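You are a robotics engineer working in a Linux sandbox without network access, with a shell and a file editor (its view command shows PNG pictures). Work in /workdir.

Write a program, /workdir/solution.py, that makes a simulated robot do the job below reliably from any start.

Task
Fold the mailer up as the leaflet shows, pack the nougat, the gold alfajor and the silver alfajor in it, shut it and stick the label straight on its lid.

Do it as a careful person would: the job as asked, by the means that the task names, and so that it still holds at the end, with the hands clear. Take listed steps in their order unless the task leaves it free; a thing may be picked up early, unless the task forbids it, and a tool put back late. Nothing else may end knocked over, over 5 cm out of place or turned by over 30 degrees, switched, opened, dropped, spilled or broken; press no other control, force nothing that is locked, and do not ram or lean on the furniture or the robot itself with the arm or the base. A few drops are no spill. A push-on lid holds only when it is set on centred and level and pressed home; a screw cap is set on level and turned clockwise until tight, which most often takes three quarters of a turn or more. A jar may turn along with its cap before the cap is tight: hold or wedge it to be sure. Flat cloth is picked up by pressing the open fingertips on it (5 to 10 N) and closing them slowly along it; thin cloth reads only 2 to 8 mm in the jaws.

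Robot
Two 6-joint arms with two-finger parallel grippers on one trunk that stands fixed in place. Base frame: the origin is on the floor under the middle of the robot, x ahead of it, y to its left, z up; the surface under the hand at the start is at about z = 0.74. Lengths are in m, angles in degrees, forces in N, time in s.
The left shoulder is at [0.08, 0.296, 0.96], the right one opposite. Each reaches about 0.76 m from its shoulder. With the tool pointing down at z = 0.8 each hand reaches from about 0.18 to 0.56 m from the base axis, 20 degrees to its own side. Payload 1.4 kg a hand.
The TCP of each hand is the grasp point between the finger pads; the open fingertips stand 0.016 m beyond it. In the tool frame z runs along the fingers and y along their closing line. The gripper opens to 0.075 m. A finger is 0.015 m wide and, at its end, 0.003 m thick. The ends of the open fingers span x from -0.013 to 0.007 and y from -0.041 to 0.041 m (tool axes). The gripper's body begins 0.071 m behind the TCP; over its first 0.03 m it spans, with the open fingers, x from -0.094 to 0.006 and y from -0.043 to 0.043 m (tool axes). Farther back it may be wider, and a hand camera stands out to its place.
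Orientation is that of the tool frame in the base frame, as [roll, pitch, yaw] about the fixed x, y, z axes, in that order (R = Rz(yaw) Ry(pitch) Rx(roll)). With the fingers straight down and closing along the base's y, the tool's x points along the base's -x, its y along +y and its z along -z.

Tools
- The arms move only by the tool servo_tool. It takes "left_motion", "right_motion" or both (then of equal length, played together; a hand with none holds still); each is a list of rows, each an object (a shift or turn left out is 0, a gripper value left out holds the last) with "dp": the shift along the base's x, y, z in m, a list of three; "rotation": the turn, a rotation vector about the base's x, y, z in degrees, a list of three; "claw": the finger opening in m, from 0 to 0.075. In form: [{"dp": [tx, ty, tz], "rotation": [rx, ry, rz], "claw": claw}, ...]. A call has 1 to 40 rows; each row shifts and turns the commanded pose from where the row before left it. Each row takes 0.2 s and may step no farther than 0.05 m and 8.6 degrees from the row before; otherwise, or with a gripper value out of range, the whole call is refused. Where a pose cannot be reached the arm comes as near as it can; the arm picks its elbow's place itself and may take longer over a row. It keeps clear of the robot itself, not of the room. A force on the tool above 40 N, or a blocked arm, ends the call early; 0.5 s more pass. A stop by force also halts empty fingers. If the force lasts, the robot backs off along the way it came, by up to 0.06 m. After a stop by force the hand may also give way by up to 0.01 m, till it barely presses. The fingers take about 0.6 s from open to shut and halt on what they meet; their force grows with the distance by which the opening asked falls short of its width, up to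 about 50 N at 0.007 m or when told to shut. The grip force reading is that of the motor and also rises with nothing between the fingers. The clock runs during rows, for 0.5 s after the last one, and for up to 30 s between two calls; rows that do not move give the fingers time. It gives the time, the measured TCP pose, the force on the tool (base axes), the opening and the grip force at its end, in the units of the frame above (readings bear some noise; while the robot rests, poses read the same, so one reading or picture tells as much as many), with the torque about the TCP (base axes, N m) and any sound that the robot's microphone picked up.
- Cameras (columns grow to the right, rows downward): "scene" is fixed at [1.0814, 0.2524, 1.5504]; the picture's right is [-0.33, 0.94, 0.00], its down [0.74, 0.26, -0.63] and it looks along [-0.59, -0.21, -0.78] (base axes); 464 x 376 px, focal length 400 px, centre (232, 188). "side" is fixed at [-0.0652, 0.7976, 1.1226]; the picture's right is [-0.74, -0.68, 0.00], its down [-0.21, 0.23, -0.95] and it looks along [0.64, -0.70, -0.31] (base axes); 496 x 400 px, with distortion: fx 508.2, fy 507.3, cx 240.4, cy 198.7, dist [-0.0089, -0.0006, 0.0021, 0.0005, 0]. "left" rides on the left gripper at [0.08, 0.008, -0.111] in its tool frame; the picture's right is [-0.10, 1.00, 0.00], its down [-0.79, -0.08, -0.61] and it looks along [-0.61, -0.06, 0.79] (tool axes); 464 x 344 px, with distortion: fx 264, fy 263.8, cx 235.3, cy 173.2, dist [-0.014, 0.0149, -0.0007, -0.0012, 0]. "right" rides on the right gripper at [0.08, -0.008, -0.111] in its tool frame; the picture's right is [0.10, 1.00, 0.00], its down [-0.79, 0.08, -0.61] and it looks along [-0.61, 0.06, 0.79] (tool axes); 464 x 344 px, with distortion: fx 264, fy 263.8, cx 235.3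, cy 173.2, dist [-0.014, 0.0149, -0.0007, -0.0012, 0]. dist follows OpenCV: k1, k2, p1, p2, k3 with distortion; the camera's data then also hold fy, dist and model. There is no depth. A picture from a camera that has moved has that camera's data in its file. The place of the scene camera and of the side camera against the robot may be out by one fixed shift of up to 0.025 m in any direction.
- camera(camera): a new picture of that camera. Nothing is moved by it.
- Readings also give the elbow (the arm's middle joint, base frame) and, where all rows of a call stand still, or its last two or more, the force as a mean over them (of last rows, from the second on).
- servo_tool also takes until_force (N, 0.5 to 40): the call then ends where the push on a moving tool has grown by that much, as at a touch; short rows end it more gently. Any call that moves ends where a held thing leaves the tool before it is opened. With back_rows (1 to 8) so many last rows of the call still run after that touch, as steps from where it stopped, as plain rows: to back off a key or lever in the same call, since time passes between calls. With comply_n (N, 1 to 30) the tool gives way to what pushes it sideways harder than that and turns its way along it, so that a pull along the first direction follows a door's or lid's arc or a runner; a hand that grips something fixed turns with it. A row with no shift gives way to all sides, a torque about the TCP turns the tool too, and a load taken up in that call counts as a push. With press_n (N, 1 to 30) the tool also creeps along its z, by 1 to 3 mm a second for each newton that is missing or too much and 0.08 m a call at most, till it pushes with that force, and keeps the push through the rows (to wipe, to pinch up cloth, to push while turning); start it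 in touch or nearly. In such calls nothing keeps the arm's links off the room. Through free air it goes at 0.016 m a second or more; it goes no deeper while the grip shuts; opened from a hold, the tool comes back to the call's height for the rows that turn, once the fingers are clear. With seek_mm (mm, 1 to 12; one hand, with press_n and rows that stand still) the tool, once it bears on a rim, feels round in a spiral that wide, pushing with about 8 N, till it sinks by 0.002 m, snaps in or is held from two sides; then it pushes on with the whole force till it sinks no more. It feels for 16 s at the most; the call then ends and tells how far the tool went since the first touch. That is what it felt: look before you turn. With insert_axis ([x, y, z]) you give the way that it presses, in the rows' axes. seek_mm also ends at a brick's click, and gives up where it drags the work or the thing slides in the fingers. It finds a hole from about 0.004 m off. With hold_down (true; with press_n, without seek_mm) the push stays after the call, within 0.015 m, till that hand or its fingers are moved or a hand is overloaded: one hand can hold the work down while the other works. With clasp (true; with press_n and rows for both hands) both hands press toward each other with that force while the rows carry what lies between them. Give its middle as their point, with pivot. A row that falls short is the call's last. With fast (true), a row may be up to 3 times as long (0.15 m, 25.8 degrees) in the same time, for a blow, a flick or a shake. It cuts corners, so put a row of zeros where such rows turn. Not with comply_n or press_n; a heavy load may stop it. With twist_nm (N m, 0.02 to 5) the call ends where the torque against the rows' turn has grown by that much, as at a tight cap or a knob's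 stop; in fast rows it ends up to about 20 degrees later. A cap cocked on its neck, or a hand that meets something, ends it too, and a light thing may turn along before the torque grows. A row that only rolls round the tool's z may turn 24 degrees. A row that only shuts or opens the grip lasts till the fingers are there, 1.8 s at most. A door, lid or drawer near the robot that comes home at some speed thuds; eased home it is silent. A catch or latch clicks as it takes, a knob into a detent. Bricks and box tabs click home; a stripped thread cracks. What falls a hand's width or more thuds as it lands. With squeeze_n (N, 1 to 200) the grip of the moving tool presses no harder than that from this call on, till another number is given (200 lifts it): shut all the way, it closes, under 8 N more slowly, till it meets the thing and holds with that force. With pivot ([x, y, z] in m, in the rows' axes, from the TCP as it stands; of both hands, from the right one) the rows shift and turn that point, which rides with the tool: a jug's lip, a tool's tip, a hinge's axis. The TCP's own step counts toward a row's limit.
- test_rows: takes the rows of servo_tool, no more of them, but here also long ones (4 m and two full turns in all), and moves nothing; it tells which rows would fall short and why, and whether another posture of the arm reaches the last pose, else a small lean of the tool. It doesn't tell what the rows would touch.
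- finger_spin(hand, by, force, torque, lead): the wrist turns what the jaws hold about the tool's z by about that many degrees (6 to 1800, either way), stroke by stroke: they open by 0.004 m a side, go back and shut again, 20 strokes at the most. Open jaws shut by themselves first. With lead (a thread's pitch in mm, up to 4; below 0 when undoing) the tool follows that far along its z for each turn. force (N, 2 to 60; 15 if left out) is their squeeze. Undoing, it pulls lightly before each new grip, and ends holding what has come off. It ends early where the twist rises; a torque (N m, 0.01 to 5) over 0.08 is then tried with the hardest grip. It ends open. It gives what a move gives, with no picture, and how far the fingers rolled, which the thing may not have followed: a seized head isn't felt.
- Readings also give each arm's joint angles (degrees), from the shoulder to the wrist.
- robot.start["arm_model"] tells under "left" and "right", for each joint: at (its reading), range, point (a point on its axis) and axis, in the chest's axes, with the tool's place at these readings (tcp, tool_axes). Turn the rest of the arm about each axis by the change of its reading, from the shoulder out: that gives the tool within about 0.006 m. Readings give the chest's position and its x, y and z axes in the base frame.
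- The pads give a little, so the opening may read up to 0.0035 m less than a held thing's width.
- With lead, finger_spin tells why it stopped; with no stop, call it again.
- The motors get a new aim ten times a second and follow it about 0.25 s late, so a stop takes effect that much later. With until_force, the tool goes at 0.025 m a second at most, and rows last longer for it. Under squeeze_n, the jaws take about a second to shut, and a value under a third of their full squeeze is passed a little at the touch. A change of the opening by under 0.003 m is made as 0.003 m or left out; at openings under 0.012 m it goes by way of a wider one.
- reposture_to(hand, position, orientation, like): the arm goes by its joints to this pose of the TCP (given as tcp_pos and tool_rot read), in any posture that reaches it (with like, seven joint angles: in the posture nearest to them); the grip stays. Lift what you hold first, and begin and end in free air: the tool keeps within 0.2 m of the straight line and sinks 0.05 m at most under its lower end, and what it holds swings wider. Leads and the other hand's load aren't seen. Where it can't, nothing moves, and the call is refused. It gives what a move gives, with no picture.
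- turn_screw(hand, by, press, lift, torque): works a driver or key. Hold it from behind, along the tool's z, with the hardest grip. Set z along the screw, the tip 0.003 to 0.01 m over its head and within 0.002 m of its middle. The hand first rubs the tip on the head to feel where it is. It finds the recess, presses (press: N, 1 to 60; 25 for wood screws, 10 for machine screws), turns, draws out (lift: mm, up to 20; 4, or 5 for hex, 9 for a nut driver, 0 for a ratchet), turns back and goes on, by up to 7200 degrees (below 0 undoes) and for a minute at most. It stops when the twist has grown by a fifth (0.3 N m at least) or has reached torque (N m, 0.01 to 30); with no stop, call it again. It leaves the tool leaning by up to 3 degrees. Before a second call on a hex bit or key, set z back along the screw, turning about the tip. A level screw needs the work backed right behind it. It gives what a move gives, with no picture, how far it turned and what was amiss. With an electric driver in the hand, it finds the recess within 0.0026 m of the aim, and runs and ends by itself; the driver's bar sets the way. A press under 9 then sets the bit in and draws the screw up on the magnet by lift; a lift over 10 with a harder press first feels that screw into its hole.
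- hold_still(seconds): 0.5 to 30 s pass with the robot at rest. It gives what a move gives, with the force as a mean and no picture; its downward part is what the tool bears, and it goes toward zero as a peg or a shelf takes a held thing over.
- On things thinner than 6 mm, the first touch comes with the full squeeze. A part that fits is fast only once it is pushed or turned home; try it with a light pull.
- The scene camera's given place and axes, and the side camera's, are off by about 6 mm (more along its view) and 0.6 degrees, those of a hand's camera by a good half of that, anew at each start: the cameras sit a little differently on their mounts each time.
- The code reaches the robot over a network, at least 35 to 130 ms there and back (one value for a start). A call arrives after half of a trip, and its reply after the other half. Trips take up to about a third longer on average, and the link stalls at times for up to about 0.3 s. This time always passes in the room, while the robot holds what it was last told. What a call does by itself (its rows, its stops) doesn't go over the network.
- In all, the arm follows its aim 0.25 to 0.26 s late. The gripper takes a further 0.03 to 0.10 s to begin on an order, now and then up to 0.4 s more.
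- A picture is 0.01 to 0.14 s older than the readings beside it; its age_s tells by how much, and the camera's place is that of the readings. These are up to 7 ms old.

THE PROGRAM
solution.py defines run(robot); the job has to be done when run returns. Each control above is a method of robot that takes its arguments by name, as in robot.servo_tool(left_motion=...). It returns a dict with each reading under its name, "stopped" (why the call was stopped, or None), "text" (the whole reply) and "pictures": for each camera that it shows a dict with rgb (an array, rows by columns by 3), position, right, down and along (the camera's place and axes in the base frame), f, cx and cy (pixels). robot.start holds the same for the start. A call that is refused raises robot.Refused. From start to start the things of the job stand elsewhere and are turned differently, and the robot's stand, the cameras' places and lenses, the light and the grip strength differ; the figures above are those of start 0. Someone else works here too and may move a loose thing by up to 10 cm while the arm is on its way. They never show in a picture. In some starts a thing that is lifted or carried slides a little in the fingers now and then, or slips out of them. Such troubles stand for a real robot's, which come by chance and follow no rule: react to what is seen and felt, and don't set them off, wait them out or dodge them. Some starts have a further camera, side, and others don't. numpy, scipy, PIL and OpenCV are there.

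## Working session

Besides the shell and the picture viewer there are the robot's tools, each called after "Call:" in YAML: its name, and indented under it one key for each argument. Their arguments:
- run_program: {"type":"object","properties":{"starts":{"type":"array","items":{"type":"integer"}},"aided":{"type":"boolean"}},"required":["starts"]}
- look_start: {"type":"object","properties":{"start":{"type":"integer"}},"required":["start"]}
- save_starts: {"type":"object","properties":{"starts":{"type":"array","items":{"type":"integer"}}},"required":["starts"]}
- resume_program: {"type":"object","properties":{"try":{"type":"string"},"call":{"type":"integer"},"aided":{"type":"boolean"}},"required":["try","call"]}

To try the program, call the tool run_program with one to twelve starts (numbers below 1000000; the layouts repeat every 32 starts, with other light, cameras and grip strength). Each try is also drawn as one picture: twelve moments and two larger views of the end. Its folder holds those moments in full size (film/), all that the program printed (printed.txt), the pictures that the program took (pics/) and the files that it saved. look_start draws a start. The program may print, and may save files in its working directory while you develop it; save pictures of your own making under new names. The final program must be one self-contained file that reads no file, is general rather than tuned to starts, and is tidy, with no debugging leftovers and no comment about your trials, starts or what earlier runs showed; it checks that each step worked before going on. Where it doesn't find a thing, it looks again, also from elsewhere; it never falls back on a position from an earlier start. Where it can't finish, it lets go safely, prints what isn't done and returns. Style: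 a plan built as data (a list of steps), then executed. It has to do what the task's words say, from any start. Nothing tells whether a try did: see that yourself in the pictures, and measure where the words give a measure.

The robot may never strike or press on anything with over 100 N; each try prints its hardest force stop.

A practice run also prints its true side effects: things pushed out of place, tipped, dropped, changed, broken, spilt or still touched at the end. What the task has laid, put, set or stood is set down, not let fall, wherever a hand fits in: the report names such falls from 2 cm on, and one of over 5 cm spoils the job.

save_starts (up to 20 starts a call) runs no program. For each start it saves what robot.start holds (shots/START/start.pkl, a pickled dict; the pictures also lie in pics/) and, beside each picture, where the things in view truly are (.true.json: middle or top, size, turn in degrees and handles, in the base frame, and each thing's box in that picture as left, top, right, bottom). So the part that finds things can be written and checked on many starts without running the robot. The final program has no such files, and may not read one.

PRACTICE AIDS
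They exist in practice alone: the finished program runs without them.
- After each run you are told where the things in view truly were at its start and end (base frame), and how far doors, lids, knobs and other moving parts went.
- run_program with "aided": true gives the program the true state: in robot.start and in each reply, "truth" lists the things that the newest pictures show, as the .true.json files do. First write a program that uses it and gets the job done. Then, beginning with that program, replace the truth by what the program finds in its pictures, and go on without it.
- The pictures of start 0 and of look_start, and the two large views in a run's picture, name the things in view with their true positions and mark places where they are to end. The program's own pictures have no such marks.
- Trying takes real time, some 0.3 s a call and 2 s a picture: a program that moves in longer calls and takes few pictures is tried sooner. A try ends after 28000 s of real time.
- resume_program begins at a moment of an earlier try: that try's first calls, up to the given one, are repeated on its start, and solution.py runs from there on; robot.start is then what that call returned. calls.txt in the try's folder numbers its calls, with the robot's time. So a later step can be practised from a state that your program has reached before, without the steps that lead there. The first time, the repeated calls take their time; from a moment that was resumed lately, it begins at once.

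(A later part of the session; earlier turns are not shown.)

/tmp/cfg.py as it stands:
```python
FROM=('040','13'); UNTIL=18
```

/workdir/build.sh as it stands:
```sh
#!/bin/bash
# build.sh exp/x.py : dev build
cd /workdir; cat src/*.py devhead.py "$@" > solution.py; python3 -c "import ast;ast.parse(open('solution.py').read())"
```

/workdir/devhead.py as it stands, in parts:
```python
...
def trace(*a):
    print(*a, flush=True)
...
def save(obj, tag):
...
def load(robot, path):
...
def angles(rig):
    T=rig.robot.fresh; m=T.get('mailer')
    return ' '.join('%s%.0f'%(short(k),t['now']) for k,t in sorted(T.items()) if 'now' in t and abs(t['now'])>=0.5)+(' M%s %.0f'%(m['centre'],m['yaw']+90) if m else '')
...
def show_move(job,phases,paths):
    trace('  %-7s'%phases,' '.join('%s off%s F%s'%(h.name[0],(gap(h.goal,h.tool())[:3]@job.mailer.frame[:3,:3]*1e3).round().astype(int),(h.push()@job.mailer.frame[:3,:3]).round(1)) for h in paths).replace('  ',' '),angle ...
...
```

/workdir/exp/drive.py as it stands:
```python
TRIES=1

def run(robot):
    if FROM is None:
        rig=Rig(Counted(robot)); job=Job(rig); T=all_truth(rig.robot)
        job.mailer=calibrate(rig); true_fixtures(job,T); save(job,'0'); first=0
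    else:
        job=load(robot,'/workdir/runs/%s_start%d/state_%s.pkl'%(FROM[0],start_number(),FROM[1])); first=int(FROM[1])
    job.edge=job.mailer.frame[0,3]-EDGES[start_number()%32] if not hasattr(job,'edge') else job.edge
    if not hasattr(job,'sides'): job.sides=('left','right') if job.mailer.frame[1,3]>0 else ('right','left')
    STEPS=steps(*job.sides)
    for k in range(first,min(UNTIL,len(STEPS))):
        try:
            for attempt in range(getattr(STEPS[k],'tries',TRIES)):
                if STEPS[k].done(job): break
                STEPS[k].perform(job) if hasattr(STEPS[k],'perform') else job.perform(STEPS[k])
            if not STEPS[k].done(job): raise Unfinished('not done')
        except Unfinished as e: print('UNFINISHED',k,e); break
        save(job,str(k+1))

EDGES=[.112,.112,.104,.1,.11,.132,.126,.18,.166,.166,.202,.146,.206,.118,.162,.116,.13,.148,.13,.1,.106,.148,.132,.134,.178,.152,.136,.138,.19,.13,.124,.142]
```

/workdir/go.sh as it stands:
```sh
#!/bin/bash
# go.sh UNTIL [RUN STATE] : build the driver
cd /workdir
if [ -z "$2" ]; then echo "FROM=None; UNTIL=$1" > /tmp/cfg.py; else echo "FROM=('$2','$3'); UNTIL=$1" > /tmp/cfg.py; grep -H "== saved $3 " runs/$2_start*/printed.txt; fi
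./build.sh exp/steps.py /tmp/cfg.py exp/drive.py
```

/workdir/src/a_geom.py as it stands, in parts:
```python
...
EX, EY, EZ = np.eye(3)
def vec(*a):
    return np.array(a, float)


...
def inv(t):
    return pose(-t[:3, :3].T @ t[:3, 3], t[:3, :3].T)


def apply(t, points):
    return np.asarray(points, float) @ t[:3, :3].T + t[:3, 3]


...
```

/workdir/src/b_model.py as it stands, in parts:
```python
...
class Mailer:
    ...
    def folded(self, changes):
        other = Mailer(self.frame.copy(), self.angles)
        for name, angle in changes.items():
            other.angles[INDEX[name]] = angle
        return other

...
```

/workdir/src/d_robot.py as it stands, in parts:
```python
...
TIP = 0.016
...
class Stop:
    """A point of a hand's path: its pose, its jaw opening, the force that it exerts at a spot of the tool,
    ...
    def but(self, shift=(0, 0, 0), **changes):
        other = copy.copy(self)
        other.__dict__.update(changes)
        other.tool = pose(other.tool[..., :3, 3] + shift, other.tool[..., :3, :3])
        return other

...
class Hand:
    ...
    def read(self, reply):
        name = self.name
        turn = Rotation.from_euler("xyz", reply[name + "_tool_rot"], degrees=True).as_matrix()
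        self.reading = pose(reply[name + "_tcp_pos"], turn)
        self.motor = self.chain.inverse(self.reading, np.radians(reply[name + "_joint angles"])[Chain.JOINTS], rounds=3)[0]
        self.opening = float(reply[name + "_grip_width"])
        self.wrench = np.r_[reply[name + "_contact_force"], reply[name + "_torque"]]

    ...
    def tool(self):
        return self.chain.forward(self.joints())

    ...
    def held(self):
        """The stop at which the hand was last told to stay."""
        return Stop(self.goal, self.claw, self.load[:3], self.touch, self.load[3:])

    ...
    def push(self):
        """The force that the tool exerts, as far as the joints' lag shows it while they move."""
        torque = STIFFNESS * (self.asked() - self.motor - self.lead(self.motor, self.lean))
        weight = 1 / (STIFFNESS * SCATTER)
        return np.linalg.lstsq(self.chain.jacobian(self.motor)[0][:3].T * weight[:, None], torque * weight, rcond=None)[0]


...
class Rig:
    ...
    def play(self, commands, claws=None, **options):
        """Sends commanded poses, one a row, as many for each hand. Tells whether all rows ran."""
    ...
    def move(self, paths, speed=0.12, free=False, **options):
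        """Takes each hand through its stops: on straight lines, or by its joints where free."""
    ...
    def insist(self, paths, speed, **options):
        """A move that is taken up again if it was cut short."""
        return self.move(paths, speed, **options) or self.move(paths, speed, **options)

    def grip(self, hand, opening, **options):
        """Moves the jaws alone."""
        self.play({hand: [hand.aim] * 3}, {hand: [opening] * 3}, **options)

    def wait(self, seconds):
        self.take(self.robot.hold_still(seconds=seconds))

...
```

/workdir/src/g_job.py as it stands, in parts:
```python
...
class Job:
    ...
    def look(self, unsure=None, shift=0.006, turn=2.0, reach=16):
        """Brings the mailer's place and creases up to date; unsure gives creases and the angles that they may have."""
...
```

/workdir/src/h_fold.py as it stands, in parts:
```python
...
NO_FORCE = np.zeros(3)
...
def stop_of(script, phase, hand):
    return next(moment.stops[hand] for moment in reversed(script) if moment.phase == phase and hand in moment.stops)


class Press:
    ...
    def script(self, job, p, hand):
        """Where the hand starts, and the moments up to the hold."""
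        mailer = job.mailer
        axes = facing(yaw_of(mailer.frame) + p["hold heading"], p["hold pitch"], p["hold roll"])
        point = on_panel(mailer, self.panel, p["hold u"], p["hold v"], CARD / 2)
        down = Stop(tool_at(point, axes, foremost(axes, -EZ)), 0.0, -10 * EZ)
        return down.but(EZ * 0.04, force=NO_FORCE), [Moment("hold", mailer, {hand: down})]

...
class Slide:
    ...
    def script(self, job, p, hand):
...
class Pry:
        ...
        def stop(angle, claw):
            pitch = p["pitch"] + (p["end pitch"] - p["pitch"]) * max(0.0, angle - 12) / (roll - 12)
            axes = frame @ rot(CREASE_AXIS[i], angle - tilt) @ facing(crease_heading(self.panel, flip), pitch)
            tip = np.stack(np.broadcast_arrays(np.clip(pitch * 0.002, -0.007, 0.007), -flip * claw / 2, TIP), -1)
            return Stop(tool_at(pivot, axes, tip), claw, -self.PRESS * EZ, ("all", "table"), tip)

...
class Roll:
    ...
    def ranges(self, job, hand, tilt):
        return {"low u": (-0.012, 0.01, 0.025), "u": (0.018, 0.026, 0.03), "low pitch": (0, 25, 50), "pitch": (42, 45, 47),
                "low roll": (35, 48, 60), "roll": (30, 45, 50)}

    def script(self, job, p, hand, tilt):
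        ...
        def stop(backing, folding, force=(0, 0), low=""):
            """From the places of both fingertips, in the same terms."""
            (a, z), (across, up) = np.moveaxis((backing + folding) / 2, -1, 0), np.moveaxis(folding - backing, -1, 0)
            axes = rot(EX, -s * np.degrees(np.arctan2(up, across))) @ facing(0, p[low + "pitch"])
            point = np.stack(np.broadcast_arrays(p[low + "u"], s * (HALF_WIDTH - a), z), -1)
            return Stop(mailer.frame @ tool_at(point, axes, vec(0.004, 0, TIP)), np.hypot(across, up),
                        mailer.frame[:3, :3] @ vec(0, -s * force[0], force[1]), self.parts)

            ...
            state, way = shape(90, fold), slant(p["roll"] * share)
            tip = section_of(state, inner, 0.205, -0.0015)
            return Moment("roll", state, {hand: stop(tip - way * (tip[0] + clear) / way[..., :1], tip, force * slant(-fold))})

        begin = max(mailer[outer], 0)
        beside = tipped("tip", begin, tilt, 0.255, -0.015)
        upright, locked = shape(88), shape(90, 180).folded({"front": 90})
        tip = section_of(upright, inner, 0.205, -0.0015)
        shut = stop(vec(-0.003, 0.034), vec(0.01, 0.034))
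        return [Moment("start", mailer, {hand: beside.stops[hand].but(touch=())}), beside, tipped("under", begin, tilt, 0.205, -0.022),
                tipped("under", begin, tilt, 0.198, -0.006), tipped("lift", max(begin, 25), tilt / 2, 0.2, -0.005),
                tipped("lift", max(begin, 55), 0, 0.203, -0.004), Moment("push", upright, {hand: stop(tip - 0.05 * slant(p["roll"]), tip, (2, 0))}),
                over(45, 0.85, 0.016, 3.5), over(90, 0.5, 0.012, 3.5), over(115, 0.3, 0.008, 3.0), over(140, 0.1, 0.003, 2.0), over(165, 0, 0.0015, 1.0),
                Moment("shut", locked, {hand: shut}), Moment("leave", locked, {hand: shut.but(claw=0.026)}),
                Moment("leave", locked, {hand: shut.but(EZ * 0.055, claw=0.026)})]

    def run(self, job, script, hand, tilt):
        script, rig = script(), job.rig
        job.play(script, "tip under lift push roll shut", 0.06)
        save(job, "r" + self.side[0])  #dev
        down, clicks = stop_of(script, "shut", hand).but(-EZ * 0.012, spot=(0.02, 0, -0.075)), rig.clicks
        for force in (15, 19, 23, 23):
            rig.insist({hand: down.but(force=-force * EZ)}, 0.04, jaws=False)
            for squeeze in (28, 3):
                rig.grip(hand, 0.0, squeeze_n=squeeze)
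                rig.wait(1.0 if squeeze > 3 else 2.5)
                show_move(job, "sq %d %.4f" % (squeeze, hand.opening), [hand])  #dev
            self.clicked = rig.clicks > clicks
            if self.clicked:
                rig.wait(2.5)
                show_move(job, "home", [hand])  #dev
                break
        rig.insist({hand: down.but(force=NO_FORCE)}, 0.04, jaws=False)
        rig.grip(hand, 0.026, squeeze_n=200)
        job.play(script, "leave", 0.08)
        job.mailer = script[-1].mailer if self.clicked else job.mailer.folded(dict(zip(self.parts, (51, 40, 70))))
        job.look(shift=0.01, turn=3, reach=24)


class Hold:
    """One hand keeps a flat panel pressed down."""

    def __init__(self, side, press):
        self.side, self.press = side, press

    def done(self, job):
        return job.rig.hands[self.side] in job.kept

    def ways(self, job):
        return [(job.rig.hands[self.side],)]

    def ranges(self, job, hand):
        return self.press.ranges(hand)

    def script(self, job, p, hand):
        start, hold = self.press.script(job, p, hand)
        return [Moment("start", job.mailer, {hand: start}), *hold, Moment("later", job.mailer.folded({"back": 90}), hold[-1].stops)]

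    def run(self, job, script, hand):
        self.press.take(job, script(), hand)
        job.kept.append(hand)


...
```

Call:
resume_program:
  try: "044_start14"
  call: 286
  aided: true

```text
start 14: the program ran to its end; ended at 642 s after 21 calls; force stops 1, the hardest at 40 N; side effects: sb box left back ear is still touched; picture: runs/049_start14/film.png
truly, at the start (base frame, m): mailer middle [0.456, 0.097, 0.741], turned -85.0 degrees; nougat middle [0.643, 0.29, 0.748], turned -30.0 degrees; mailer inside top [0.46, 0.097, 0.743], turned -85.0 degrees; gold alfajor middle [0.465, -0.243, 0.749], turned -52.0 degrees; silver alfajor middle [0.514, -0.333, 0.749], turned 104.0 degrees; label middle [0.549, -0.16, 0.815], turned -93.0 degrees; mailer front wall middle [0.366, 0.089, 0.741], turned to -0.0 degrees (shut 90.0, open 0.0); mailer left front ear middle [0.358, 0.193, 0.741], turned to -0.0 degrees (shut 90.0, open 0.0); mailer right inner wall middle [0.473, -0.102, 0.741], turned to 0.0 degrees (shut 90.0, open 0.0); mailer left outer wall middle [0.445, 0.216, 0.741], turned to -0.0 degrees (shut 90.0, open 0.0); mailer right front ear middle [0.376, -0.015, 0.741], turned to -0.0 degrees (shut 90.0, open 0.0); mailer right wall top middle [0.469, -0.063, 0.741], turned to 0.0 degrees (shut 90.0, open 0.0); mailer left wall top middle [0.442, 0.256, 0.741], turned to 0.0 degrees (shut 90.0, open 0.0); mailer right outer wall middle [0.466, -0.023, 0.741], turned to -0.0 degrees (shut 90.0, open 0.0); mailer left inner wall middle [0.439, 0.295, 0.741], turned to 0.0 degrees (shut 90.0, open 0.0); label feeder middle [0.59, -0.163, 0.777], turned -93.0 degrees
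truly, at the end (base frame, m): mailer middle [0.41, 0.105, 0.743], turned -80.0 degrees; nougat middle [0.643, 0.29, 0.748], turned -30.0 degrees; gold alfajor middle [0.465, -0.243, 0.749], turned -52.0 degrees; silver alfajor middle [0.514, -0.333, 0.749], turned 104.0 degrees; label middle [0.549, -0.16, 0.815], turned -93.0 degrees; mailer left back ear middle [0.426, 0.19, 0.777], turned to 86.3 degrees (shut 90.0, open 0.0); mailer right inner wall middle [0.425, 0.016, 0.821], turned to 68.0 degrees (shut 90.0, open 0.0); mailer right lid wing middle [0.479, 0.017, 0.869], turned to 0.3 degrees (shut 90.0, open 0.0); mailer left front ear middle [0.36, 0.181, 0.78], turned to 81.3 degrees (shut 90.0, open 0.0); mailer left outer wall middle [0.39, 0.222, 0.748], turned to 10.7 degrees (shut 90.0, open 0.0); mailer right wall top middle [0.431, -0.019, 0.807], turned to 39.4 degrees (shut 90.0, open 0.0); mailer right back ear middle [0.453, 0.03, 0.779], turned to 86.7 degrees (shut 90.0, open 0.0); mailer left lid wing middle [0.445, 0.212, 0.867], turned to 0.8 degrees (shut 90.0, open 0.0); mailer right outer wall middle [0.428, 0.002, 0.774], turned to 54.6 degrees (shut 90.0, open 0.0); mailer lid middle [0.462, 0.115, 0.869], turned to 0.4 degrees (shut 90.0, open 0.0); mailer right front ear middle [0.389, 0.017, 0.781], turned to 83.3 degrees (shut 90.0, open 0.0)
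truly, parts that move: mailer front wall turns from 90 (shut) to 0 (open) degrees: -0 at the start, -0 to -0 on the way, -0 at the end; mailer left front ear turns from 90 (shut) to 0 (open) degrees: -0 at the start, -0 to 81.3 on the way, 81.3 at the end; mailer right inner wall turns from 90 (shut) to 0 (open) degrees: 0 at the start, 0 to 112.9 on the way, 68 at the end; mailer left outer wall turns from 90 (shut) to 0 (open) degrees: -0 at the start, -0 to 11.2 on the way, 10.7 at the end; mailer right front ear turns from 90 (shut) to 0 (open) degrees: -0 at the start, -0 to 90.1 on the way, 83.3 at the end; mailer right wall top turns from 90 (shut) to 0 (open) degrees: 0 at the start, 0 to 69.1 on the way, 39.4 at the end; mailer left wall top turns from 90 (shut) to 0 (open) degrees: 0 at the start, 0 to 0 on the way, -0 at the end; mailer right outer wall turns from 90 (shut) to 0 (open) degrees: -0 at the start, -0 to 90.3 on the way, 54.6 at the end
there open 0.0149 gf 1.6 F [ 2.5  0.6 -1.5] tip [ 0.0306 -0.0787  0.0363] pitch 44 roll 0.2 Ri105 Ro90 Rt68
sq 14 open 0.0086 gf 36.9 F [ 2.6  1.  -1.5] tip [ 0.0304 -0.081   0.0359] pitch 44 roll -0.3 Ri111 Ro90 Rt69
down open 0.0086 gf 37.0 F [  7.1   0.6 -20.8] tip [ 0.0236 -0.0824  0.0252] pitch 44 roll -1.4 Ri111 Ro90 Rt69
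   [290 servo_tool] stopped in row 1 (right hand): the force on the tool passed its limit at 40 N (the readings are from after the stop); the commanded pose is now the measured one
cut short stopped in row 1 (right hand): the force on the tool passed its limit at 40 N (the readings are from after the stop); the commanded pose is now the measured one []
open open 0.0139 gf 2.7 F [-3.2  0.1  3.3] tip [ 0.0274 -0.0804  0.027 ] pitch 44 roll -1.0 Ri110 Ro90 Rt68
later open 0.0139 gf 0.9 F [-3.2  0.1  3.3] tip [ 0.0275 -0.0804  0.0271] pitch 44 roll -1.0 Ri110 Ro90 Rt68
later open 0.0139 gf 0.5 F [-3.2  0.1  3.3] tip [ 0.0276 -0.0803  0.0272] pitch 44 roll -1.0 Ri110 Ro90 Rt68
sq open 0.0089 gf 19.8 F [-3.2  0.1  3.3] tip [ 0.0275 -0.0801  0.0272] pitch 44 roll -0.9 Ri112 Ro90 Rt68
open open 0.0139 gf 0.4 F [-3.4 -0.1  3.3] tip [ 0.0278 -0.0794  0.0274] pitch 44 roll -0.7 Ri109 Ro90 Rt67
later open 0.0139 gf 0.3 F [-3.3 -0.1  3.3] tip [ 0.0279 -0.0793  0.0275] pitch 44 roll -0.7 Ri109 Ro90 Rt67
later open 0.0139 gf 0.4 F [-3.4 -0.2  3.4] tip [ 0.0279 -0.0792  0.0275] pitch 44 roll -0.7 Ri109 Ro90 Rt66
sq open 0.0086 gf 39.2 F [-3.4  0.1  3.2] tip [ 0.028  -0.0802  0.0274] pitch 45 roll -0.9 Ri113 Ro90 Rt67
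down 25 open 0.0086 gf 40.2 F [  5.8  -0.4 -22.2] tip [ 0.0203 -0.0839  0.0153] pitch 43 roll -1.9 Ri113 Ro90 Rt67
later open 0.0086 gf 39.8 F [  5.8  -0.4 -22.2] tip [ 0.0204 -0.0838  0.0153] pitch 43 roll -1.9 Ri112 Ro90 Rt67
unload open 0.0086 gf 39.3 F [ 2.8  1.4 -3.4] tip [ 0.0302 -0.0817  0.0263] pitch 45 roll -0.9 Ri113 Ro90 Rt67
open open 0.0267 gf 0.5 F [ 3.2  1.4 -4. ] tip [ 0.0301 -0.0801  0.0278] pitch 45 roll -0.8 Ri105 Ro89 Rt64
up open 0.0271 gf 0.1 F [ 0.9 -0.1 -0.5] tip [ 0.0346 -0.0781  0.0979] pitch 45 roll 0.7 Ri68 Ro55 Rt39
  look [(170, 255), (15, 66), (8, 46)] err -2.8 3.5 -2.1 f 88/? b 90/? Lfe 87/81 Lbe 88/86 Lo -0/11 Rfe 90/83 Rbe 90/87 Ro 90/55 Rt 90/39 Ri 90/68
== saved 14 call 307 sim 641 real 91 {'servo_tool': [11, 54, 0, 629], 'reposture_to': [1, 2, 0, 1], 'hold_still': [5, 31, 0, 11], 'camera': [4, 4, 4, 0]}
```

```bash
cd /workdir; python3 - <<'E'
s=open('src/h_fold.py').read()
a=s.index('''        save(job, "r" + self.side[0])'''); b=s.index('class Hold:')
new='''        save(job, "r" + self.side[0])  #dev
        shut = stop_of(script, "shut", hand)
        down = shut.but(-EZ * 0.012, spot=(0.006, 0, -0.071))
        for squeeze in (10, 12, 8, 12):
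            rig.grip(hand, 0.0, squeeze_n=squeeze)
            rig.grip(hand, 0.0, squeeze_n=4)
            show_move(job, "sq %.4f %.0f" % (hand.opening, hand.squeeze), [hand])  #dev
            if hand.opening < 0.007:
                break
            if hand.squeeze < 15:
                self.clicked = self.press_home(job, hand, down)
                if self.clicked:
                    break
            rig.insist({hand: down.but(force=NO_FORCE)}, 0.04, jaws=False)
            rig.insist({hand: shut.but(claw=0.016)}, 0.04)
        rig.insist({hand: Stop(hand.goal)}, 0.04, jaws=False)
        rig.grip(hand, 0.026, squeeze_n=200)
        job.play(script, "leave", 0.08)
        job.mailer = script[-1].mailer if self.clicked else job.mailer
        job.look(shift=0.01, turn=3, reach=24)

    def press_home(self, job, hand, down):
        """The ears give way only slowly, so the push is kept up till the click and for a while after it."""
        rig, clicks = job.rig, job.rig.clicks
        rig.insist({hand: down.but(force=-24 * EZ)}, 0.04, jaws=False)
        for _ in range(10):
            rig.wait(3.0)
            show_move(job, "press %.0f %s" % (hand.squeeze, hand.wrench[:3]), [hand])  #dev
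            if rig.clicks > clicks:
                rig.wait(8.0)
                show_move(job, "home", [hand])  #dev
                return True
        return False


'''
s=s[:a]+new+s[b:]
s=s.replace('"u": (0.018, 0.026, 0.03)','"u": (0.025, 0.03, 0.032)').replace('shut = stop(vec(-0.003, 0.034), vec(0.01, 0.034))','shut = stop(vec(-0.004, 0.034), vec(0.011, 0.034))')
open('src/h_fold.py','w').write(s)
s=open('src/d_robot.py').read()
s=s.replace('''        self.opening = float(reply[name + "_grip_width"])
''','''        self.opening, self.squeeze = float(reply[name + "_grip_width"]), float(reply[name + "_grip_force"])
''')
open('src/d_robot.py','w').write(s)
E
./go.sh 18 040 13
```

```text
runs/040_start14/printed.txt:== saved 13 call 279 sim 584 real 484 {'servo_tool': [85, 326, 0, 534], 'reposture_to': [1, 0, 0, 1], 'camera': [60, 42, 60, 0], 'hold_still': [8, 66, 0, 49]}
```

Call:
resume_program:
  try: "040_start14"
  call: 279
  aided: true

```text
start 14: the program ran to its end; ended at 1038 s after 178 calls; force stops 0; side effects: sb box right side is still touched; sb box right inner is still touched; sb box left inner is still touched; picture: runs/050_start14/film.png
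truly, at the start (base frame, m): mailer middle [0.456, 0.097, 0.741], turned -85.0 degrees; nougat middle [0.643, 0.29, 0.748], turned -30.0 degrees; mailer inside top [0.46, 0.097, 0.743], turned -85.0 degrees; gold alfajor middle [0.465, -0.243, 0.749], turned -52.0 degrees; silver alfajor middle [0.514, -0.333, 0.749], turned 104.0 degrees; label middle [0.549, -0.16, 0.815], turned -93.0 degrees; mailer front wall middle [0.366, 0.089, 0.741], turned to -0.0 degrees (shut 90.0, open 0.0); mailer left front ear middle [0.358, 0.193, 0.741], turned to -0.0 degrees (shut 90.0, open 0.0); mailer right inner wall middle [0.473, -0.102, 0.741], turned to 0.0 degrees (shut 90.0, open 0.0); mailer left outer wall middle [0.445, 0.216, 0.741], turned to -0.0 degrees (shut 90.0, open 0.0); mailer right front ear middle [0.376, -0.015, 0.741], turned to -0.0 degrees (shut 90.0, open 0.0); mailer right wall top middle [0.469, -0.063, 0.741], turned to 0.0 degrees (shut 90.0, open 0.0); mailer left wall top middle [0.442, 0.256, 0.741], turned to 0.0 degrees (shut 90.0, open 0.0); mailer right outer wall middle [0.466, -0.023, 0.741], turned to -0.0 degrees (shut 90.0, open 0.0); mailer left inner wall middle [0.439, 0.295, 0.741], turned to 0.0 degrees (shut 90.0, open 0.0); label feeder middle [0.59, -0.163, 0.777], turned -93.0 degrees
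truly, at the end (base frame, m): mailer middle [0.431, 0.103, 0.746], turned -84.0 degrees; nougat middle [0.643, 0.29, 0.748], turned -30.0 degrees; mailer inside top [0.435, 0.104, 0.748], turned -84.0 degrees; gold alfajor middle [0.465, -0.243, 0.749], turned -52.0 degrees; silver alfajor middle [0.514, -0.333, 0.749], turned 104.0 degrees; label middle [0.549, -0.16, 0.815], turned -93.0 degrees; mailer right front ear middle [0.409, 0.021, 0.781], turned to 89.5 degrees (shut 90.0, open 0.0); mailer right wall top middle [0.438, 0.024, 0.819], turned to 92.8 degrees (shut 90.0, open 0.0); mailer right inner wall middle [0.438, 0.027, 0.783], turned to 87.6 degrees (shut 90.0, open 0.0); mailer right outer wall middle [0.439, 0.02, 0.783], turned to 89.7 degrees (shut 90.0, open 0.0); mailer left lid wing middle [0.482, 0.208, 0.871], turned to -7.6 degrees (shut 90.0, open 0.0); mailer right back ear middle [0.468, 0.027, 0.781], turned to 89.5 degrees (shut 90.0, open 0.0); mailer left inner wall middle [0.418, 0.228, 0.806], turned to 81.8 degrees (shut 90.0, open 0.0); mailer left back ear middle [0.452, 0.189, 0.781], turned to 83.2 degrees (shut 90.0, open 0.0); mailer left front ear middle [0.392, 0.183, 0.781], turned to 82.8 degrees (shut 90.0, open 0.0); mailer left outer wall middle [0.419, 0.219, 0.762], turned to 25.8 degrees (shut 90.0, open 0.0)
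truly, parts that move: mailer front wall turns from 90 (shut) to 0 (open) degrees: -0 at the start, -0 to 90.4 on the way, 89.8 at the end; mailer left front ear turns from 90 (shut) to 0 (open) degrees: -0 at the start, -0 to 108.1 on the way, 82.8 at the end; mailer right inner wall turns from 90 (shut) to 0 (open) degrees: 0 at the start, 0 to 112 on the way, 87.6 at the end; mailer left outer wall turns from 90 (shut) to 0 (open) degrees: -0 at the start, -0 to 90.4 on the way, 25.8 at the end; mailer right front ear turns from 90 (shut) to 0 (open) degrees: -0 at the start, -0 to 90 on the way, 89.5 at the end; mailer right wall top turns from 90 (shut) to 0 (open) degrees: 0 at the start, -0.1 to 94.9 on the way, 92.8 at the end; mailer left wall top turns from 90 (shut) to 0 (open) degrees: 0 at the start, -14.2 to 94.5 on the way, 47.3 at the end; mailer right outer wall turns from 90 (shut) to 0 (open) degrees: -0 at the start, -0 to 90.3 on the way, 89.7 at the end
/90 Rbe 90/90 Ro 92/90 Rt 90/93 Ri 90/87
PLAN Roll  ['left', 30] cost 12.87 worst 0.86 3 low u=0.0105 u=0.0288 low pitch=21.6 pitch=46.3 low roll=60 roll=47.5 call 443
  key tip ['left', 'right'] [(0.0, 0), (0.0, 0), (0.0, 0), (0.0, 0), (0.0, 0), (0.79, 26), (0.0, 0)] ['r:front']
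  key under ['left', 'right'] [(0.0, 0), (0.0, 0), (0.0, 0), (0.0, 0), (0.0, 0), (0.79, 26), (0.0, 0)] ['r:front']
  key under ['left', 'right'] [(0.0, 0), (0.0, 0), (0.0, 0), (0.0, 0), (0.86, 19), (0.79, 26), (0.0, 0)] ['l:left inner', 'r:front']
  key lift ['left', 'right'] [(0.0, 0), (0.0, 0), (0.0, 0), (0.0, 0), (0.08, 21), (0.79, 26), (0.0, 0)] ['r:front']
  key lift ['left', 'right'] [(0.0, 0), (0.0, 0), (0.0, 0), (0.0, 0), (0.03, 3), (0.79, 26), (0.0, 0)] ['r:front']
  key push ['left'] [(0.0, 0), (0.0, 0), (0.45, 3), (0.79, 26), (0.0, 0)] ['r:front']
  key roll ['left'] [(0.0, 0), (0.0, 0), (0.28, 3), (0.79, 26), (0.0, 0)] ['r:front']
  key roll ['left'] [(0.0, 0), (0.0, 0), (0.16, 3), (0.79, 26), (0.0, 0)] ['r:front']
  key roll ['left'] [(0.0, 0), (0.0, 0), (0.13, 34), (0.79, 26), (0.0, 0)] ['r:front']
  key roll ['left'] [(0.0, 0), (0.0, 0), (0.13, 34), (0.79, 26), (0.26, 36)] ['r:front']
  key roll ['left'] [(0.0, 0), (0.0, 0), (0.14, 34), (0.79, 26), (0.5, 36)] ['r:front']
  key shut ['left'] [(0.0, 0), (0.0, 0), (0.14, 34), (0.78, 26), (0.3, 36)] ['r:front']
  key leave ['left'] [(0.0, 0), (0.0, 0), (0.14, 35), (0.78, 26), (0.3, 36)] ['r:front']
  key leave ['left'] [(0.0, 0), (0.0, 0), (0.0, 35), (0.78, 26), (0.0, 0)] ['r:front']
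  look [(75, 151), (48, 194), (43, 109)] err 1.2 -2.7 -1.7 f 91/90 b 87/90 lid -0/-4 Lfe 87/? Lbe 87/? Lt -0/32 Rfe 90/90 Rbe 90/90 Ro 92/90 Rt 90/93 Ri 90/87
  tip under lift push roll shut l off[-3 -3 -1] F[ 2.  0.4 -1.4] r off[12 -6 7] F[-2.2 0.7 -9.6] f90 Lbe85 Lfe85 Li116 Lo12 Lt48 Rbe90 Rfe90 Ri88 Ro90 Rt93 M[0.431, 0.099, 0.744] 5
== saved rlxx call 449 sim 1031 real 740 {'servo_tool': [74, 325, 0, 795], 'camera': [27, 21, 27, 0], 'hold_still': [63, 354, 0, 231], 'reposture_to': [6, 9, 0, 5]}
  sq 0.0026 20 l off[-3 -6 0] F[ 2.2 1.2 -1.5] b90 Lbe87 Lfe85 Li117 Lo11 Lt48 Rbe90 Rfe90 Ri88 Ro90 Rt93 M[0.431, 0.102, 0.745] 5
  leave   l off[-1 1 0] F[ 0.3 -0. -0.3] f90 Lbe83 Lfe83 Li82 Llidw-8 Lo26 Rbe90 Rfe90 Ri88 Ro90 Rt93 M[0.431, 0.103, 0.746] 6
  look [(119, 293), (18, 85), (50, 108)] err 2.0 2.2 -2.2 f 91/? b 87/? Lfe 84/83 Lbe 85/83 Lo -0/26 Li -0/82 Llidw 0/-8 Rfe 90/90 Rbe 90/90 Ro 93/90 Rt 90/93 Ri 90/88
UNFINISHED 16 not done
```

```bash
cd /workdir; head -c 5500 runs/050_start14/printed.txt | cut -c1-220
```

```text
PLAN Roll  ['right', 22] cost 13.74 worst 0.75 3 low u=0.00899 u=0.0251 low pitch=17.7 pitch=47 low roll=58.7 roll=49.4 call 279
  key shut ['right'] [(0.0, 0), (0.0, 0), (0.33, 34), (0.75, 26), (0.33, 36)] ['l:left front ear']
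  key leave ['right'] [(0.0, 0), (0.0, 0), (0.33, 34), (0.75, 26), (0.33, 36)] ['l:left front ear']
  key leave ['right'] [(0.0, 0), (0.0, 0), (0.35, 34), (0.75, 26), (0.03, 36)] ['l:left front ear']
  look [(260, 343), (49, 68), (109, 202)] err -1.3 0.7 -0.1 f 80/81 b 90/90 Lfe 86/81 Lbe 87/87 Rfe 76/? Rbe 85/?
  tip under lift push roll shut r off[-4 1 0] F[ 1.6 -0.3 0.4] l off[-5 2 -4] F[-0.4 0.2 -9.8] b90 Lbe87 Lfe81 Llidw1 Lo7 Rbe90 Rfe90 Ri103 Ro90 Rt69 M[0.407, 0.108, 0.741] 9
== saved rr call 285 sim 605 real 48 {'servo_tool': [3, 39, 0, 605], 'camera': [3, 3, 3, 0]}
  sq 0.0092 7 r off[-4 -1 0] F[ 1.2 -0.4 0.4] b90 Lbe87 Lfe81 Llidw1 Lo7 Rbe90 Rfe90 Ri112 Ro90 Rt68 M[0.407, 0.108, 0.741] 9
  press 6 [-3.8 -2.3 29.3] r off[-12 -4 -9] F[ 4.2 -1.8 -18.6] b90 Lbe87 Lfe81 Llidw1 Lo7 Rbe90 Rfe90 Ri105 Ro90 Rt76 M[0.407, 0.108, 0.741] 9
   [290 hold_still] heard: click, click
  press 7 [-3.2 -1.7 28. ] r off[-12 -4 -9] F[ 4.  -1.8 -18.5] b90 Lbe87 Lfe81 Llidw1 Lo7 Rbe90 Rfe90 Ri99 Ro90 Rt82 M[0.407, 0.108, 0.741] 9
  home    r off[-12 -4 -10] F[ 3.7 -1.7 -18.2] b90 Lbe87 Lfe81 Llidw1 Lo7 Rbe90 Rfe90 Ri90 Ro90 Rt91 M[0.407, 0.108, 0.741] 9
  leave   r off[-3 -5 2] F[ 1.4 0.3 -0.2] b90 Lbe87 Lfe81 Llidw1 Lo7 Rbe90 Rfe90 Ri90 Ro90 Rt90 M[0.407, 0.108, 0.741] 9
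  look [(194, 267), (22, 65), (34, 48)] err -0.1 1.4 -0.4 f 90/? b 90/90 Lfe 86/81 Lbe 88/87 Lo -0/7 Rfe 90/90 Rbe 90/90 Ro 89/90 Rt 90/90 Ri 90/90
== saved 14 call 297 sim 632 real 106 {'servo_tool': [9, 60, 0, 616], 'camera': [6, 6, 6, 0], 'hold_still': [3, 34, 0, 16]}
  release l off[-2 2 -1] F[ 0.7 -0.3 -1.1] b90 Lbe83 Lfe81 Llidw1 Rbe90 Rfe90 Ri90 Ro90 Rt90 M[0.409, 0.108, 0.741] 8
  look [(229, 293), (34, 71), (36, 54)] err -0.5 -0.7 -0.3 f 90/? b 90/? Lfe 86/81 Lbe 88/83 Rfe 90/90 Rbe 90/90 Ro 90/90 Rt 90/90 Ri 90/90
== saved 15 call 303 sim 637 real 118 {'servo_tool': [12, 69, 0, 622], 'camera': [9, 8, 9, 0], 'hold_still': [3, 34, 0, 16]}
PLAN Keep  ['right'] cost 0.04 worst 0.13 1 u=-0.00658 pitch=33.4 call 303
  look [(104, 153), (254, 361), (51, 93)] err 1.2 -2.2 -0.3 f 90/88 b 90/90 Lfe 86/? Lbe 87/? Rfe 90/90 Rbe 90/90 Ro 92/90 Rt 90/90 Ri 90/90
  around  r off[-6 -3 -2] F[1.6 0.2 0.3] b90 f88 Lfe81 Rbe90 Rfe90 Ri90 Ro90 Rt90 M[0.409, 0.108, 0.741] 8
  keep    r off[-8 -3 -4] F[ 0.8 -0.5 -9.4] b90 f88 Lfe81 Rbe90 Rfe90 Ri91 Ro90 Rt90 M[0.41, 0.103, 0.742] 9
== saved 16 call 311 sim 652 real 142 {'servo_tool': [17, 88, 0, 636], 'camera': [12, 11, 12, 0], 'hold_still': [3, 34, 0, 16]}
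PLAN Roll  ['left', 22] cost 20.66 worst 0.96 3 low u=0.00519 u=0.0258 low pitch=22.3 pitch=47 low roll=59 roll=49.1 call 311
  key tip ['left', 'right'] [(0.0, 0), (0.0, 0), (0.0, 0), (0.0, 0), (0.0, 0), (0.83, 20), (0.0, 0)] ['r:right inner']
  key under ['left', 'right'] [(0.0, 0), (0.0, 0), (0.0, 0), (0.0, 0), (0.0, 0), (0.83, 20), (0.0, 0)] ['r:right inner']
  key under ['left', 'right'] [(0.0, 0), (0.0, 0), (0.0, 0), (0.0, 0), (0.7, 15), (0.83, 20), (0.0, 0)] ['l:left inner', 'r:right inner']
  key lift ['left', 'right'] [(0.0, 0), (0.0, 0), (0.0, 0), (0.0, 0), (0.56, 21), (0.83, 20), (0.0, 0)] ['r:right inner']
  key lift ['left', 'right'] [(0.0, 0), (0.0, 0), (0.0, 0), (0.0, 0), (0.04, 3), (0.83, 20), (0.0, 0)] ['r:right inner']
  key push ['left'] [(0.0, 0), (0.0, 0), (0.45, 3), (0.83, 20), (0.0, 0)] ['r:right inner']
  key roll ['left'] [(0.0, 0), (0.0, 0), (0.28, 3), (0.83, 20), (0.0, 0)] ['r:right inner']
  key roll ['left'] [(0.0, 0), (0.0, 0), (0.34, 35), (0.83, 20), (0.0, 0)] ['r:right inner']
  key roll ['left'] [(0.0, 0), (0.0, 0), (0.39, 35), (0.83, 20), (0.0, 0)] ['r:right inner']
  key roll ['left'] [(0.0, 0), (0.0, 0), (0.38, 35), (0.83, 20), (0.71, 36)] ['r:right inner']
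  key roll ['left'] [(0.0, 0), (0.0, 0), (0.38, 34), (0.83, 20), (0.96, 36)] ['r:right inner']
  key shut ['left'] [(0.0, 0), (0.0, 0), (0.38, 34), (0.83, 20), (0.77, 36)] ['r:right inner']
  key leave ['left'] [(0.0, 0), (0.0, 0), (0.38, 35), (0.83, 20), (0.77, 36)] ['r:right inner']
  key leave ['left'] [(0.0, 0), (0.0, 0), (0.4, 35), (0.83, 20), (0.4, 36)] ['r:right inner']
  look [(94, 160), (61, 177), (24, 96)] err -2.0 -0.7 -0.0 f 90/88 b 90/90 Lfe 86/? Lbe 87/? Rfe 90/90 Rbe 90/90 Ro 93/90 Rt 90/90 Ri 90/91
  tip under lift push roll shut l off[ 0 -4 5] F[ 2.1 1. -2.1] r off[-8 -4 -4] F[ 1.1 -0. -9.6] Lbe89 Lfe89 Li69 Llidw1 Lo89 Lt94 Rbe90 Rfe90 Ri90 Ro90 Rt90 M[0.411, 0.1, 0.742] 8
== saved rl call 317 sim 675 real 186 {'servo_tool': [20, 124, 0, 659], 'camera': [15, 13, 15, 0], 'hold_still': [3, 34, 0, 16]}
  sq 0.0195 8 l off[ 0 -4 5] F[ 1.8 1.1 -2. ] Lbe89 Lfe89 Li70 Llidw1 Lo89 Lt94 Rbe90 Rfe90 Ri90 Ro90 Rt90 M[0.411, 0.1, 0.741] 8
  press 7 [-2.6 -0.7 18.4] l off[ 0 -6 -1] F[ 2.  1.4 -18. ] b90 Lbe89 Lfe89 Li70 Lo89 Lt94 Rbe90 Rfe90 Ri90 Ro90 Rt90 M[0.411, 0.1, 0.741] 8
  press 7 [-3.7  0.  18.7] l off[ 0 -6 -1] F[ 2.1  1.3 -18.1] b90 Lbe89 Lfe89 Li71 Lo89 Lt93 Rbe90 Rfe90 Ri90 Ro90 Rt90 M[0.411, 0.1, 0.741] 8
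  press 7 [-3.2  0.8 19.4] l off[ 0 -6 -1] F[ 2.  1.3 -18. ] b90 Lbe89 Lfe89 Li71 Lo89 Lt93 Rbe90 Rfe90 Ri90 Ro90 Rt90 M[0.411, 0.1, 0.741] 8
  press 7 [-3.2  1.2 18.6] l off[ 1 -6 -1] F[ 2.1  1.3 -18. ] b90 Lbe89 Lfe89 Li71 Lo89 Lt93 Rbe90 Rfe90 Ri90 Ro90 Rt90 M[0.411, 0.1, 0.741] 8
  press 6 [-3.4  0.6 19.2] l off[ 1 
```

```bash
cd /workdir; grep -n "sq \|click\|leave  " runs/050_start14/printed.txt | sed -n 3,12p | cut -c1-170; cat > exp/r9.py <<'E'
def run(robot):
    job=load(robot,'/workdir/runs/050_start14/state_rl.pkl'); rig=job.rig; hand=rig.left; F=job.mailer.frame
    def say(t):
        z=inv(F)@hand.tool()
        trace(t,'open %.4f gf %.1f'%(hand.opening,hand.squeeze),'F',hand.push().round(1),'tip',apply(z,(0,0,TIP)).round(4),' '.join(w for w in angles(rig).split() if w[:2] in('Li','Lo','Lt') or w[0]=='f'))
    say('begin'); shut=hand.held()
    rig.grip(hand,0.0,squeeze_n=10); say('sq 10')
    for q in (20,30,45):
        rig.grip(hand,0.0,squeeze_n=q); say('sq %d'%q)
        for k in range(2):
            if hand.opening>0.0097: rig.wait(2); say('later')
        if hand.opening<0.0097: break
    rig.grip(hand,0.0,squeeze_n=4); say('sq 4')
    rig.insist({hand:shut.but(-EZ*0.012,force=-24*EZ,spot=(0.006,0,-0.071))},0.04,jaws=False); say('down')
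    for k in range(3): rig.wait(2); say('later')
    rig.insist({hand: Stop(hand.goal)}, 0.04, jaws=False)
    rig.grip(hand, 0.026, squeeze_n=200)
    rig.move({hand:shut.but(EZ*0.06,claw=0.026)},0.08); say('up')
    job.mailer=job.mailer.folded({"left outer":90,"left top":90,"left inner":90,"left front ear":90,"left back ear":90,"front":90})
    job.look(); save(job,'17')
E
./build.sh exp/steps.py exp/r9.py
```

```text
13:  leave   r off[-3 -5 2] F[ 1.4 0.3 -0.2] b90 Lbe87 Lfe81 Llidw1 Lo7 Rbe90 Rfe90 Ri90 Ro90 Rt90 M[0.407, 0.108, 0.741] 9
42:  sq 0.0195 8 l off[ 0 -4 5] F[ 1.8 1.1 -2. ] Lbe89 Lfe89 Li70 Llidw1 Lo89 Lt94 Rbe90 Rfe90 Ri90 Ro90 Rt90 M[0.411, 0.1, 0.741] 8
53:  sq 0.0185 7 l off[ 3 -4 3] F[-0.4 0.6 -0.1] b90 Lbe90 Lfe90 Li83 Lo90 Lt84 Rbe90 Rfe90 Ri90 Ro90 Rt90 M[0.412, 0.101, 0.741] 8
64:  sq 0.0172 8 l off[ 3 -3 3] F[-1.  0.8 0.6] b90 Lbe89 Lfe89 Li87 Lo89 Lt82 Rbe90 Rfe90 Ri90 Ro90 Rt90 M[0.412, 0.101, 0.741] 9
79:  sq 0.0142 9 l off[0 0 0] F[ 7.4 -2.2 -9.3] b90 Lbe90 Lfe90 Li100 Lo90 Lt73 Rbe90 Rfe90 Ri90 Ro90 Rt90 M[0.412, 0.102, 0.742] 9
94:  leave   l off[-1 0 -1] F[ 4.6 -2.1 -6.3] b89 Lbe89 Lfe89 Li90 Lo89 Lt72 Rbe90 Rfe90 Ri91 Ro90 Rt90 M[0.412, 0.104, 0.742] 8
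103:  sq 0.0462 8 l off[ 20 -24 30] F[ 0.  4.6 -3.5] Lbe101 Lfe101 Li123 Llidw-8 Lo82 Lt-3 Rbe90 Rfe90 Ri87 Ro90 Rt93 M[0.437, 0.097, 0.749] 2
116:  sq 0.0086 27 l off[-4 2 -4] F[ 1.4 -0.5 -0.3] f90 Lbe90 Lfe90 Li122 Lo90 Lt58 Rbe90 Rfe90 Ri87 Ro90 Rt93 M[0.43, 0.113, 0.746] 6
117:  sq 0.0092 7 l off[-3 1 -1] F[ 1.8 -0.3 -1.1] Lbe90 Lfe90 Li120 Lo90 Lt59 Rbe90 Rfe90 Ri87 Ro90 Rt93 M[0.43, 0.112, 0.745] 7
128:  sq 0.0086 21 l off[0 0 1] F[ 2.1 -0.4 -1.8] Lbe90 Lfe90 Li120 Lo90 Lt60 Rbe90 Rfe90 Ri88 Ro90 Rt93 M[0.43, 0.111, 0.743] 6
```

Call:
resume_program:
  try: "050_start14"
  call: 317
  aided: true

```text
start 14: the program ran to its end; ended at 713 s after 21 calls; force stops 0; side effects: sb box right side is still touched; sb box right inner is still touched; sb box left inner is still touched; picture: runs/051_start14/film.png
truly, at the start (base frame, m): mailer middle [0.456, 0.097, 0.741], turned -85.0 degrees; nougat middle [0.643, 0.29, 0.748], turned -30.0 degrees; mailer inside top [0.46, 0.097, 0.743], turned -85.0 degrees; gold alfajor middle [0.465, -0.243, 0.749], turned -52.0 degrees; silver alfajor middle [0.514, -0.333, 0.749], turned 104.0 degrees; label middle [0.549, -0.16, 0.815], turned -93.0 degrees; mailer front wall middle [0.366, 0.089, 0.741], turned to -0.0 degrees (shut 90.0, open 0.0); mailer left front ear middle [0.358, 0.193, 0.741], turned to -0.0 degrees (shut 90.0, open 0.0); mailer right inner wall middle [0.473, -0.102, 0.741], turned to 0.0 degrees (shut 90.0, open 0.0); mailer left outer wall middle [0.445, 0.216, 0.741], turned to -0.0 degrees (shut 90.0, open 0.0); mailer right front ear middle [0.376, -0.015, 0.741], turned to -0.0 degrees (shut 90.0, open 0.0); mailer right wall top middle [0.469, -0.063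, 0.741], turned to 0.0 degrees (shut 90.0, open 0.0); mailer left wall top middle [0.442, 0.256, 0.741], turned to 0.0 degrees (shut 90.0, open 0.0); mailer right outer wall middle [0.466, -0.023, 0.741], turned to -0.0 degrees (shut 90.0, open 0.0); mailer left inner wall middle [0.439, 0.295, 0.741], turned to 0.0 degrees (shut 90.0, open 0.0); label feeder middle [0.59, -0.163, 0.777], turned -93.0 degrees
truly, at the end (base frame, m): mailer middle [0.411, 0.101, 0.741], turned -82.0 degrees; nougat middle [0.643, 0.29, 0.748], turned -30.0 degrees; gold alfajor middle [0.465, -0.243, 0.749], turned -52.0 degrees; silver alfajor middle [0.514, -0.333, 0.749], turned 104.0 degrees; label middle [0.549, -0.16, 0.815], turned -93.0 degrees; mailer right front ear middle [0.392, 0.017, 0.777], turned to 89.9 degrees (shut 90.0, open 0.0); mailer right inner wall middle [0.422, 0.025, 0.779], turned to 90.4 degrees (shut 90.0, open 0.0); mailer right outer wall middle [0.423, 0.019, 0.778], turned to 90.3 degrees (shut 90.0, open 0.0); mailer right wall top middle [0.423, 0.022, 0.814], turned to 90.0 degrees (shut 90.0, open 0.0); mailer left inner wall middle [0.398, 0.192, 0.82], turned to 48.5 degrees (shut 90.0, open 0.0); mailer left lid wing middle [0.45, 0.207, 0.866], turned to 0.7 degrees (shut 90.0, open 0.0); mailer right back ear middle [0.453, 0.026, 0.777], turned to 89.9 degrees (shut 90.0, open 0.0); mailer left wall top middle [0.393, 0.226, 0.803], turned to 56.1 degrees (shut 90.0, open 0.0); mailer left back ear middle [0.429, 0.186, 0.777], turned to 86.4 degrees (shut 90.0, open 0.0); mailer left outer wall middle [0.396, 0.205, 0.771], turned to 52.8 degrees (shut 90.0, open 0.0); mailer left front ear middle [0.369, 0.177, 0.777], turned to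 85.3 degrees (shut 90.0, open 0.0)
truly, parts that move: mailer front wall turns from 90 (shut) to 0 (open) degrees: -0 at the start, -0 to 88.1 on the way, 88.1 at the end; mailer left front ear turns from 90 (shut) to 0 (open) degrees: -0 at the start, -0 to 89.4 on the way, 85.3 at the end; mailer right inner wall turns from 90 (shut) to 0 (open) degrees: 0 at the start, 0 to 112 on the way, 90.4 at the end; mailer left outer wall turns from 90 (shut) to 0 (open) degrees: -0 at the start, -0 to 89.3 on the way, 52.8 at the end; mailer right front ear turns from 90 (shut) to 0 (open) degrees: -0 at the start, -0 to 90 on the way, 89.9 at the end; mailer right wall top turns from 90 (shut) to 0 (open) degrees: 0 at the start, -0.1 to 90.6 on the way, 90 at the end; mailer left wall top turns from 90 (shut) to 0 (open) degrees: 0 at the start, 0 to 94.5 on the way, 56.1 at the end; mailer right outer wall turns from 90 (shut) to 0 (open) degrees: -0 at the start, -0 to 90.3 on the way, 90.3 at the end
begin open 0.0191 gf 30.9 F [ 1.9  1.3 -2.1] tip [0.0285 0.0751 0.0421] Li69 Lo89 Lt94
sq 10 open 0.0191 gf 13.5 F [ 1.2  1.5 -1.7] tip [0.0287 0.0751 0.0422] Li70 Lo89 Lt94
sq 20 open 0.0191 gf 17.2 F [ 1.3  1.4 -1.8] tip [0.0287 0.0752 0.0422] Li70 Lo89 Lt94
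later open 0.0191 gf 16.1 F [ 1.1  1.5 -1.5] tip [0.0289 0.0753 0.0423] Li70 Lo89 Lt93
later open 0.0188 gf 16.3 F [ 1.   1.5 -1.5] tip [0.0289 0.0754 0.0423] Li71 Lo89 Lt93
sq 30 open 0.0185 gf 27.4 F [ 0.9  1.5 -1.3] tip [0.0289 0.0755 0.0422] Li72 Lo89 Lt92
later open 0.0182 gf 26.5 F [ 0.8  1.5 -1.2] tip [0.029  0.0756 0.0423] Li74 Lo89 Lt91
later open 0.0182 gf 25.1 F [ 0.7  1.6 -1.1] tip [0.029  0.0757 0.0423] Li74 Lo89 Lt90
sq 45 open 0.0175 gf 44.4 F [ 0.5  1.6 -0.9] tip [0.0291 0.0758 0.0423] Li76 Lo89 Lt89
later open 0.0172 gf 42.6 F [ 0.4  1.6 -0.8] tip [0.0292 0.0759 0.0423] Li78 Lo89 Lt88
later open 0.0172 gf 40.9 F [ 0.3  1.6 -0.9] tip [0.0293 0.0759 0.0424] Li80 Lo89 Lt87
sq 4 open 0.0175 gf 6.8 F [ 0.3  1.6 -0.8] tip [0.0292 0.0757 0.0424] Li80 Lo89 Lt86
down open 0.0215 gf 5.9 F [  0.3   1.8 -16.2] tip [0.0294 0.0756 0.0241] Li81 Lo89 Lt86
later open 0.0215 gf 5.5 F [  0.4   1.8 -16.3] tip [0.0294 0.0756 0.0241] Li81 Lo89 Lt86
later open 0.0215 gf 5.7 F [  0.4   1.7 -16.4] tip [0.0295 0.0756 0.0241] Li81 Lo89 Lt86
later open 0.0215 gf 5.4 F [  0.3   1.7 -16.2] tip [0.0295 0.0757 0.024 ] Li81 Lo89 Lt86
up open 0.0257 gf 0.1 F [-0.3 -0.4  0.2] tip [0.0286 0.0829 0.0962] Li48 Lo53 Lt56
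  look [(189, 261), (10, 54), (14, 101)] err -1.4 -0.7 -0.0 f 90/? b 89/? Lfe 90/85 Lbe 90/86 Lo 90/53 Lt 90/56 Li 90/48 Rfe 90/90 Rbe 90/90 Ro 92/90 Rt 90/90 Ri 90/90
== saved 17 call 338 sim 712 real 160 {'servo_tool': [9, 20, 0, 689], 'hold_still': [9, 31, 0, 23], 'camera': [3, 3, 3, 0]}
```

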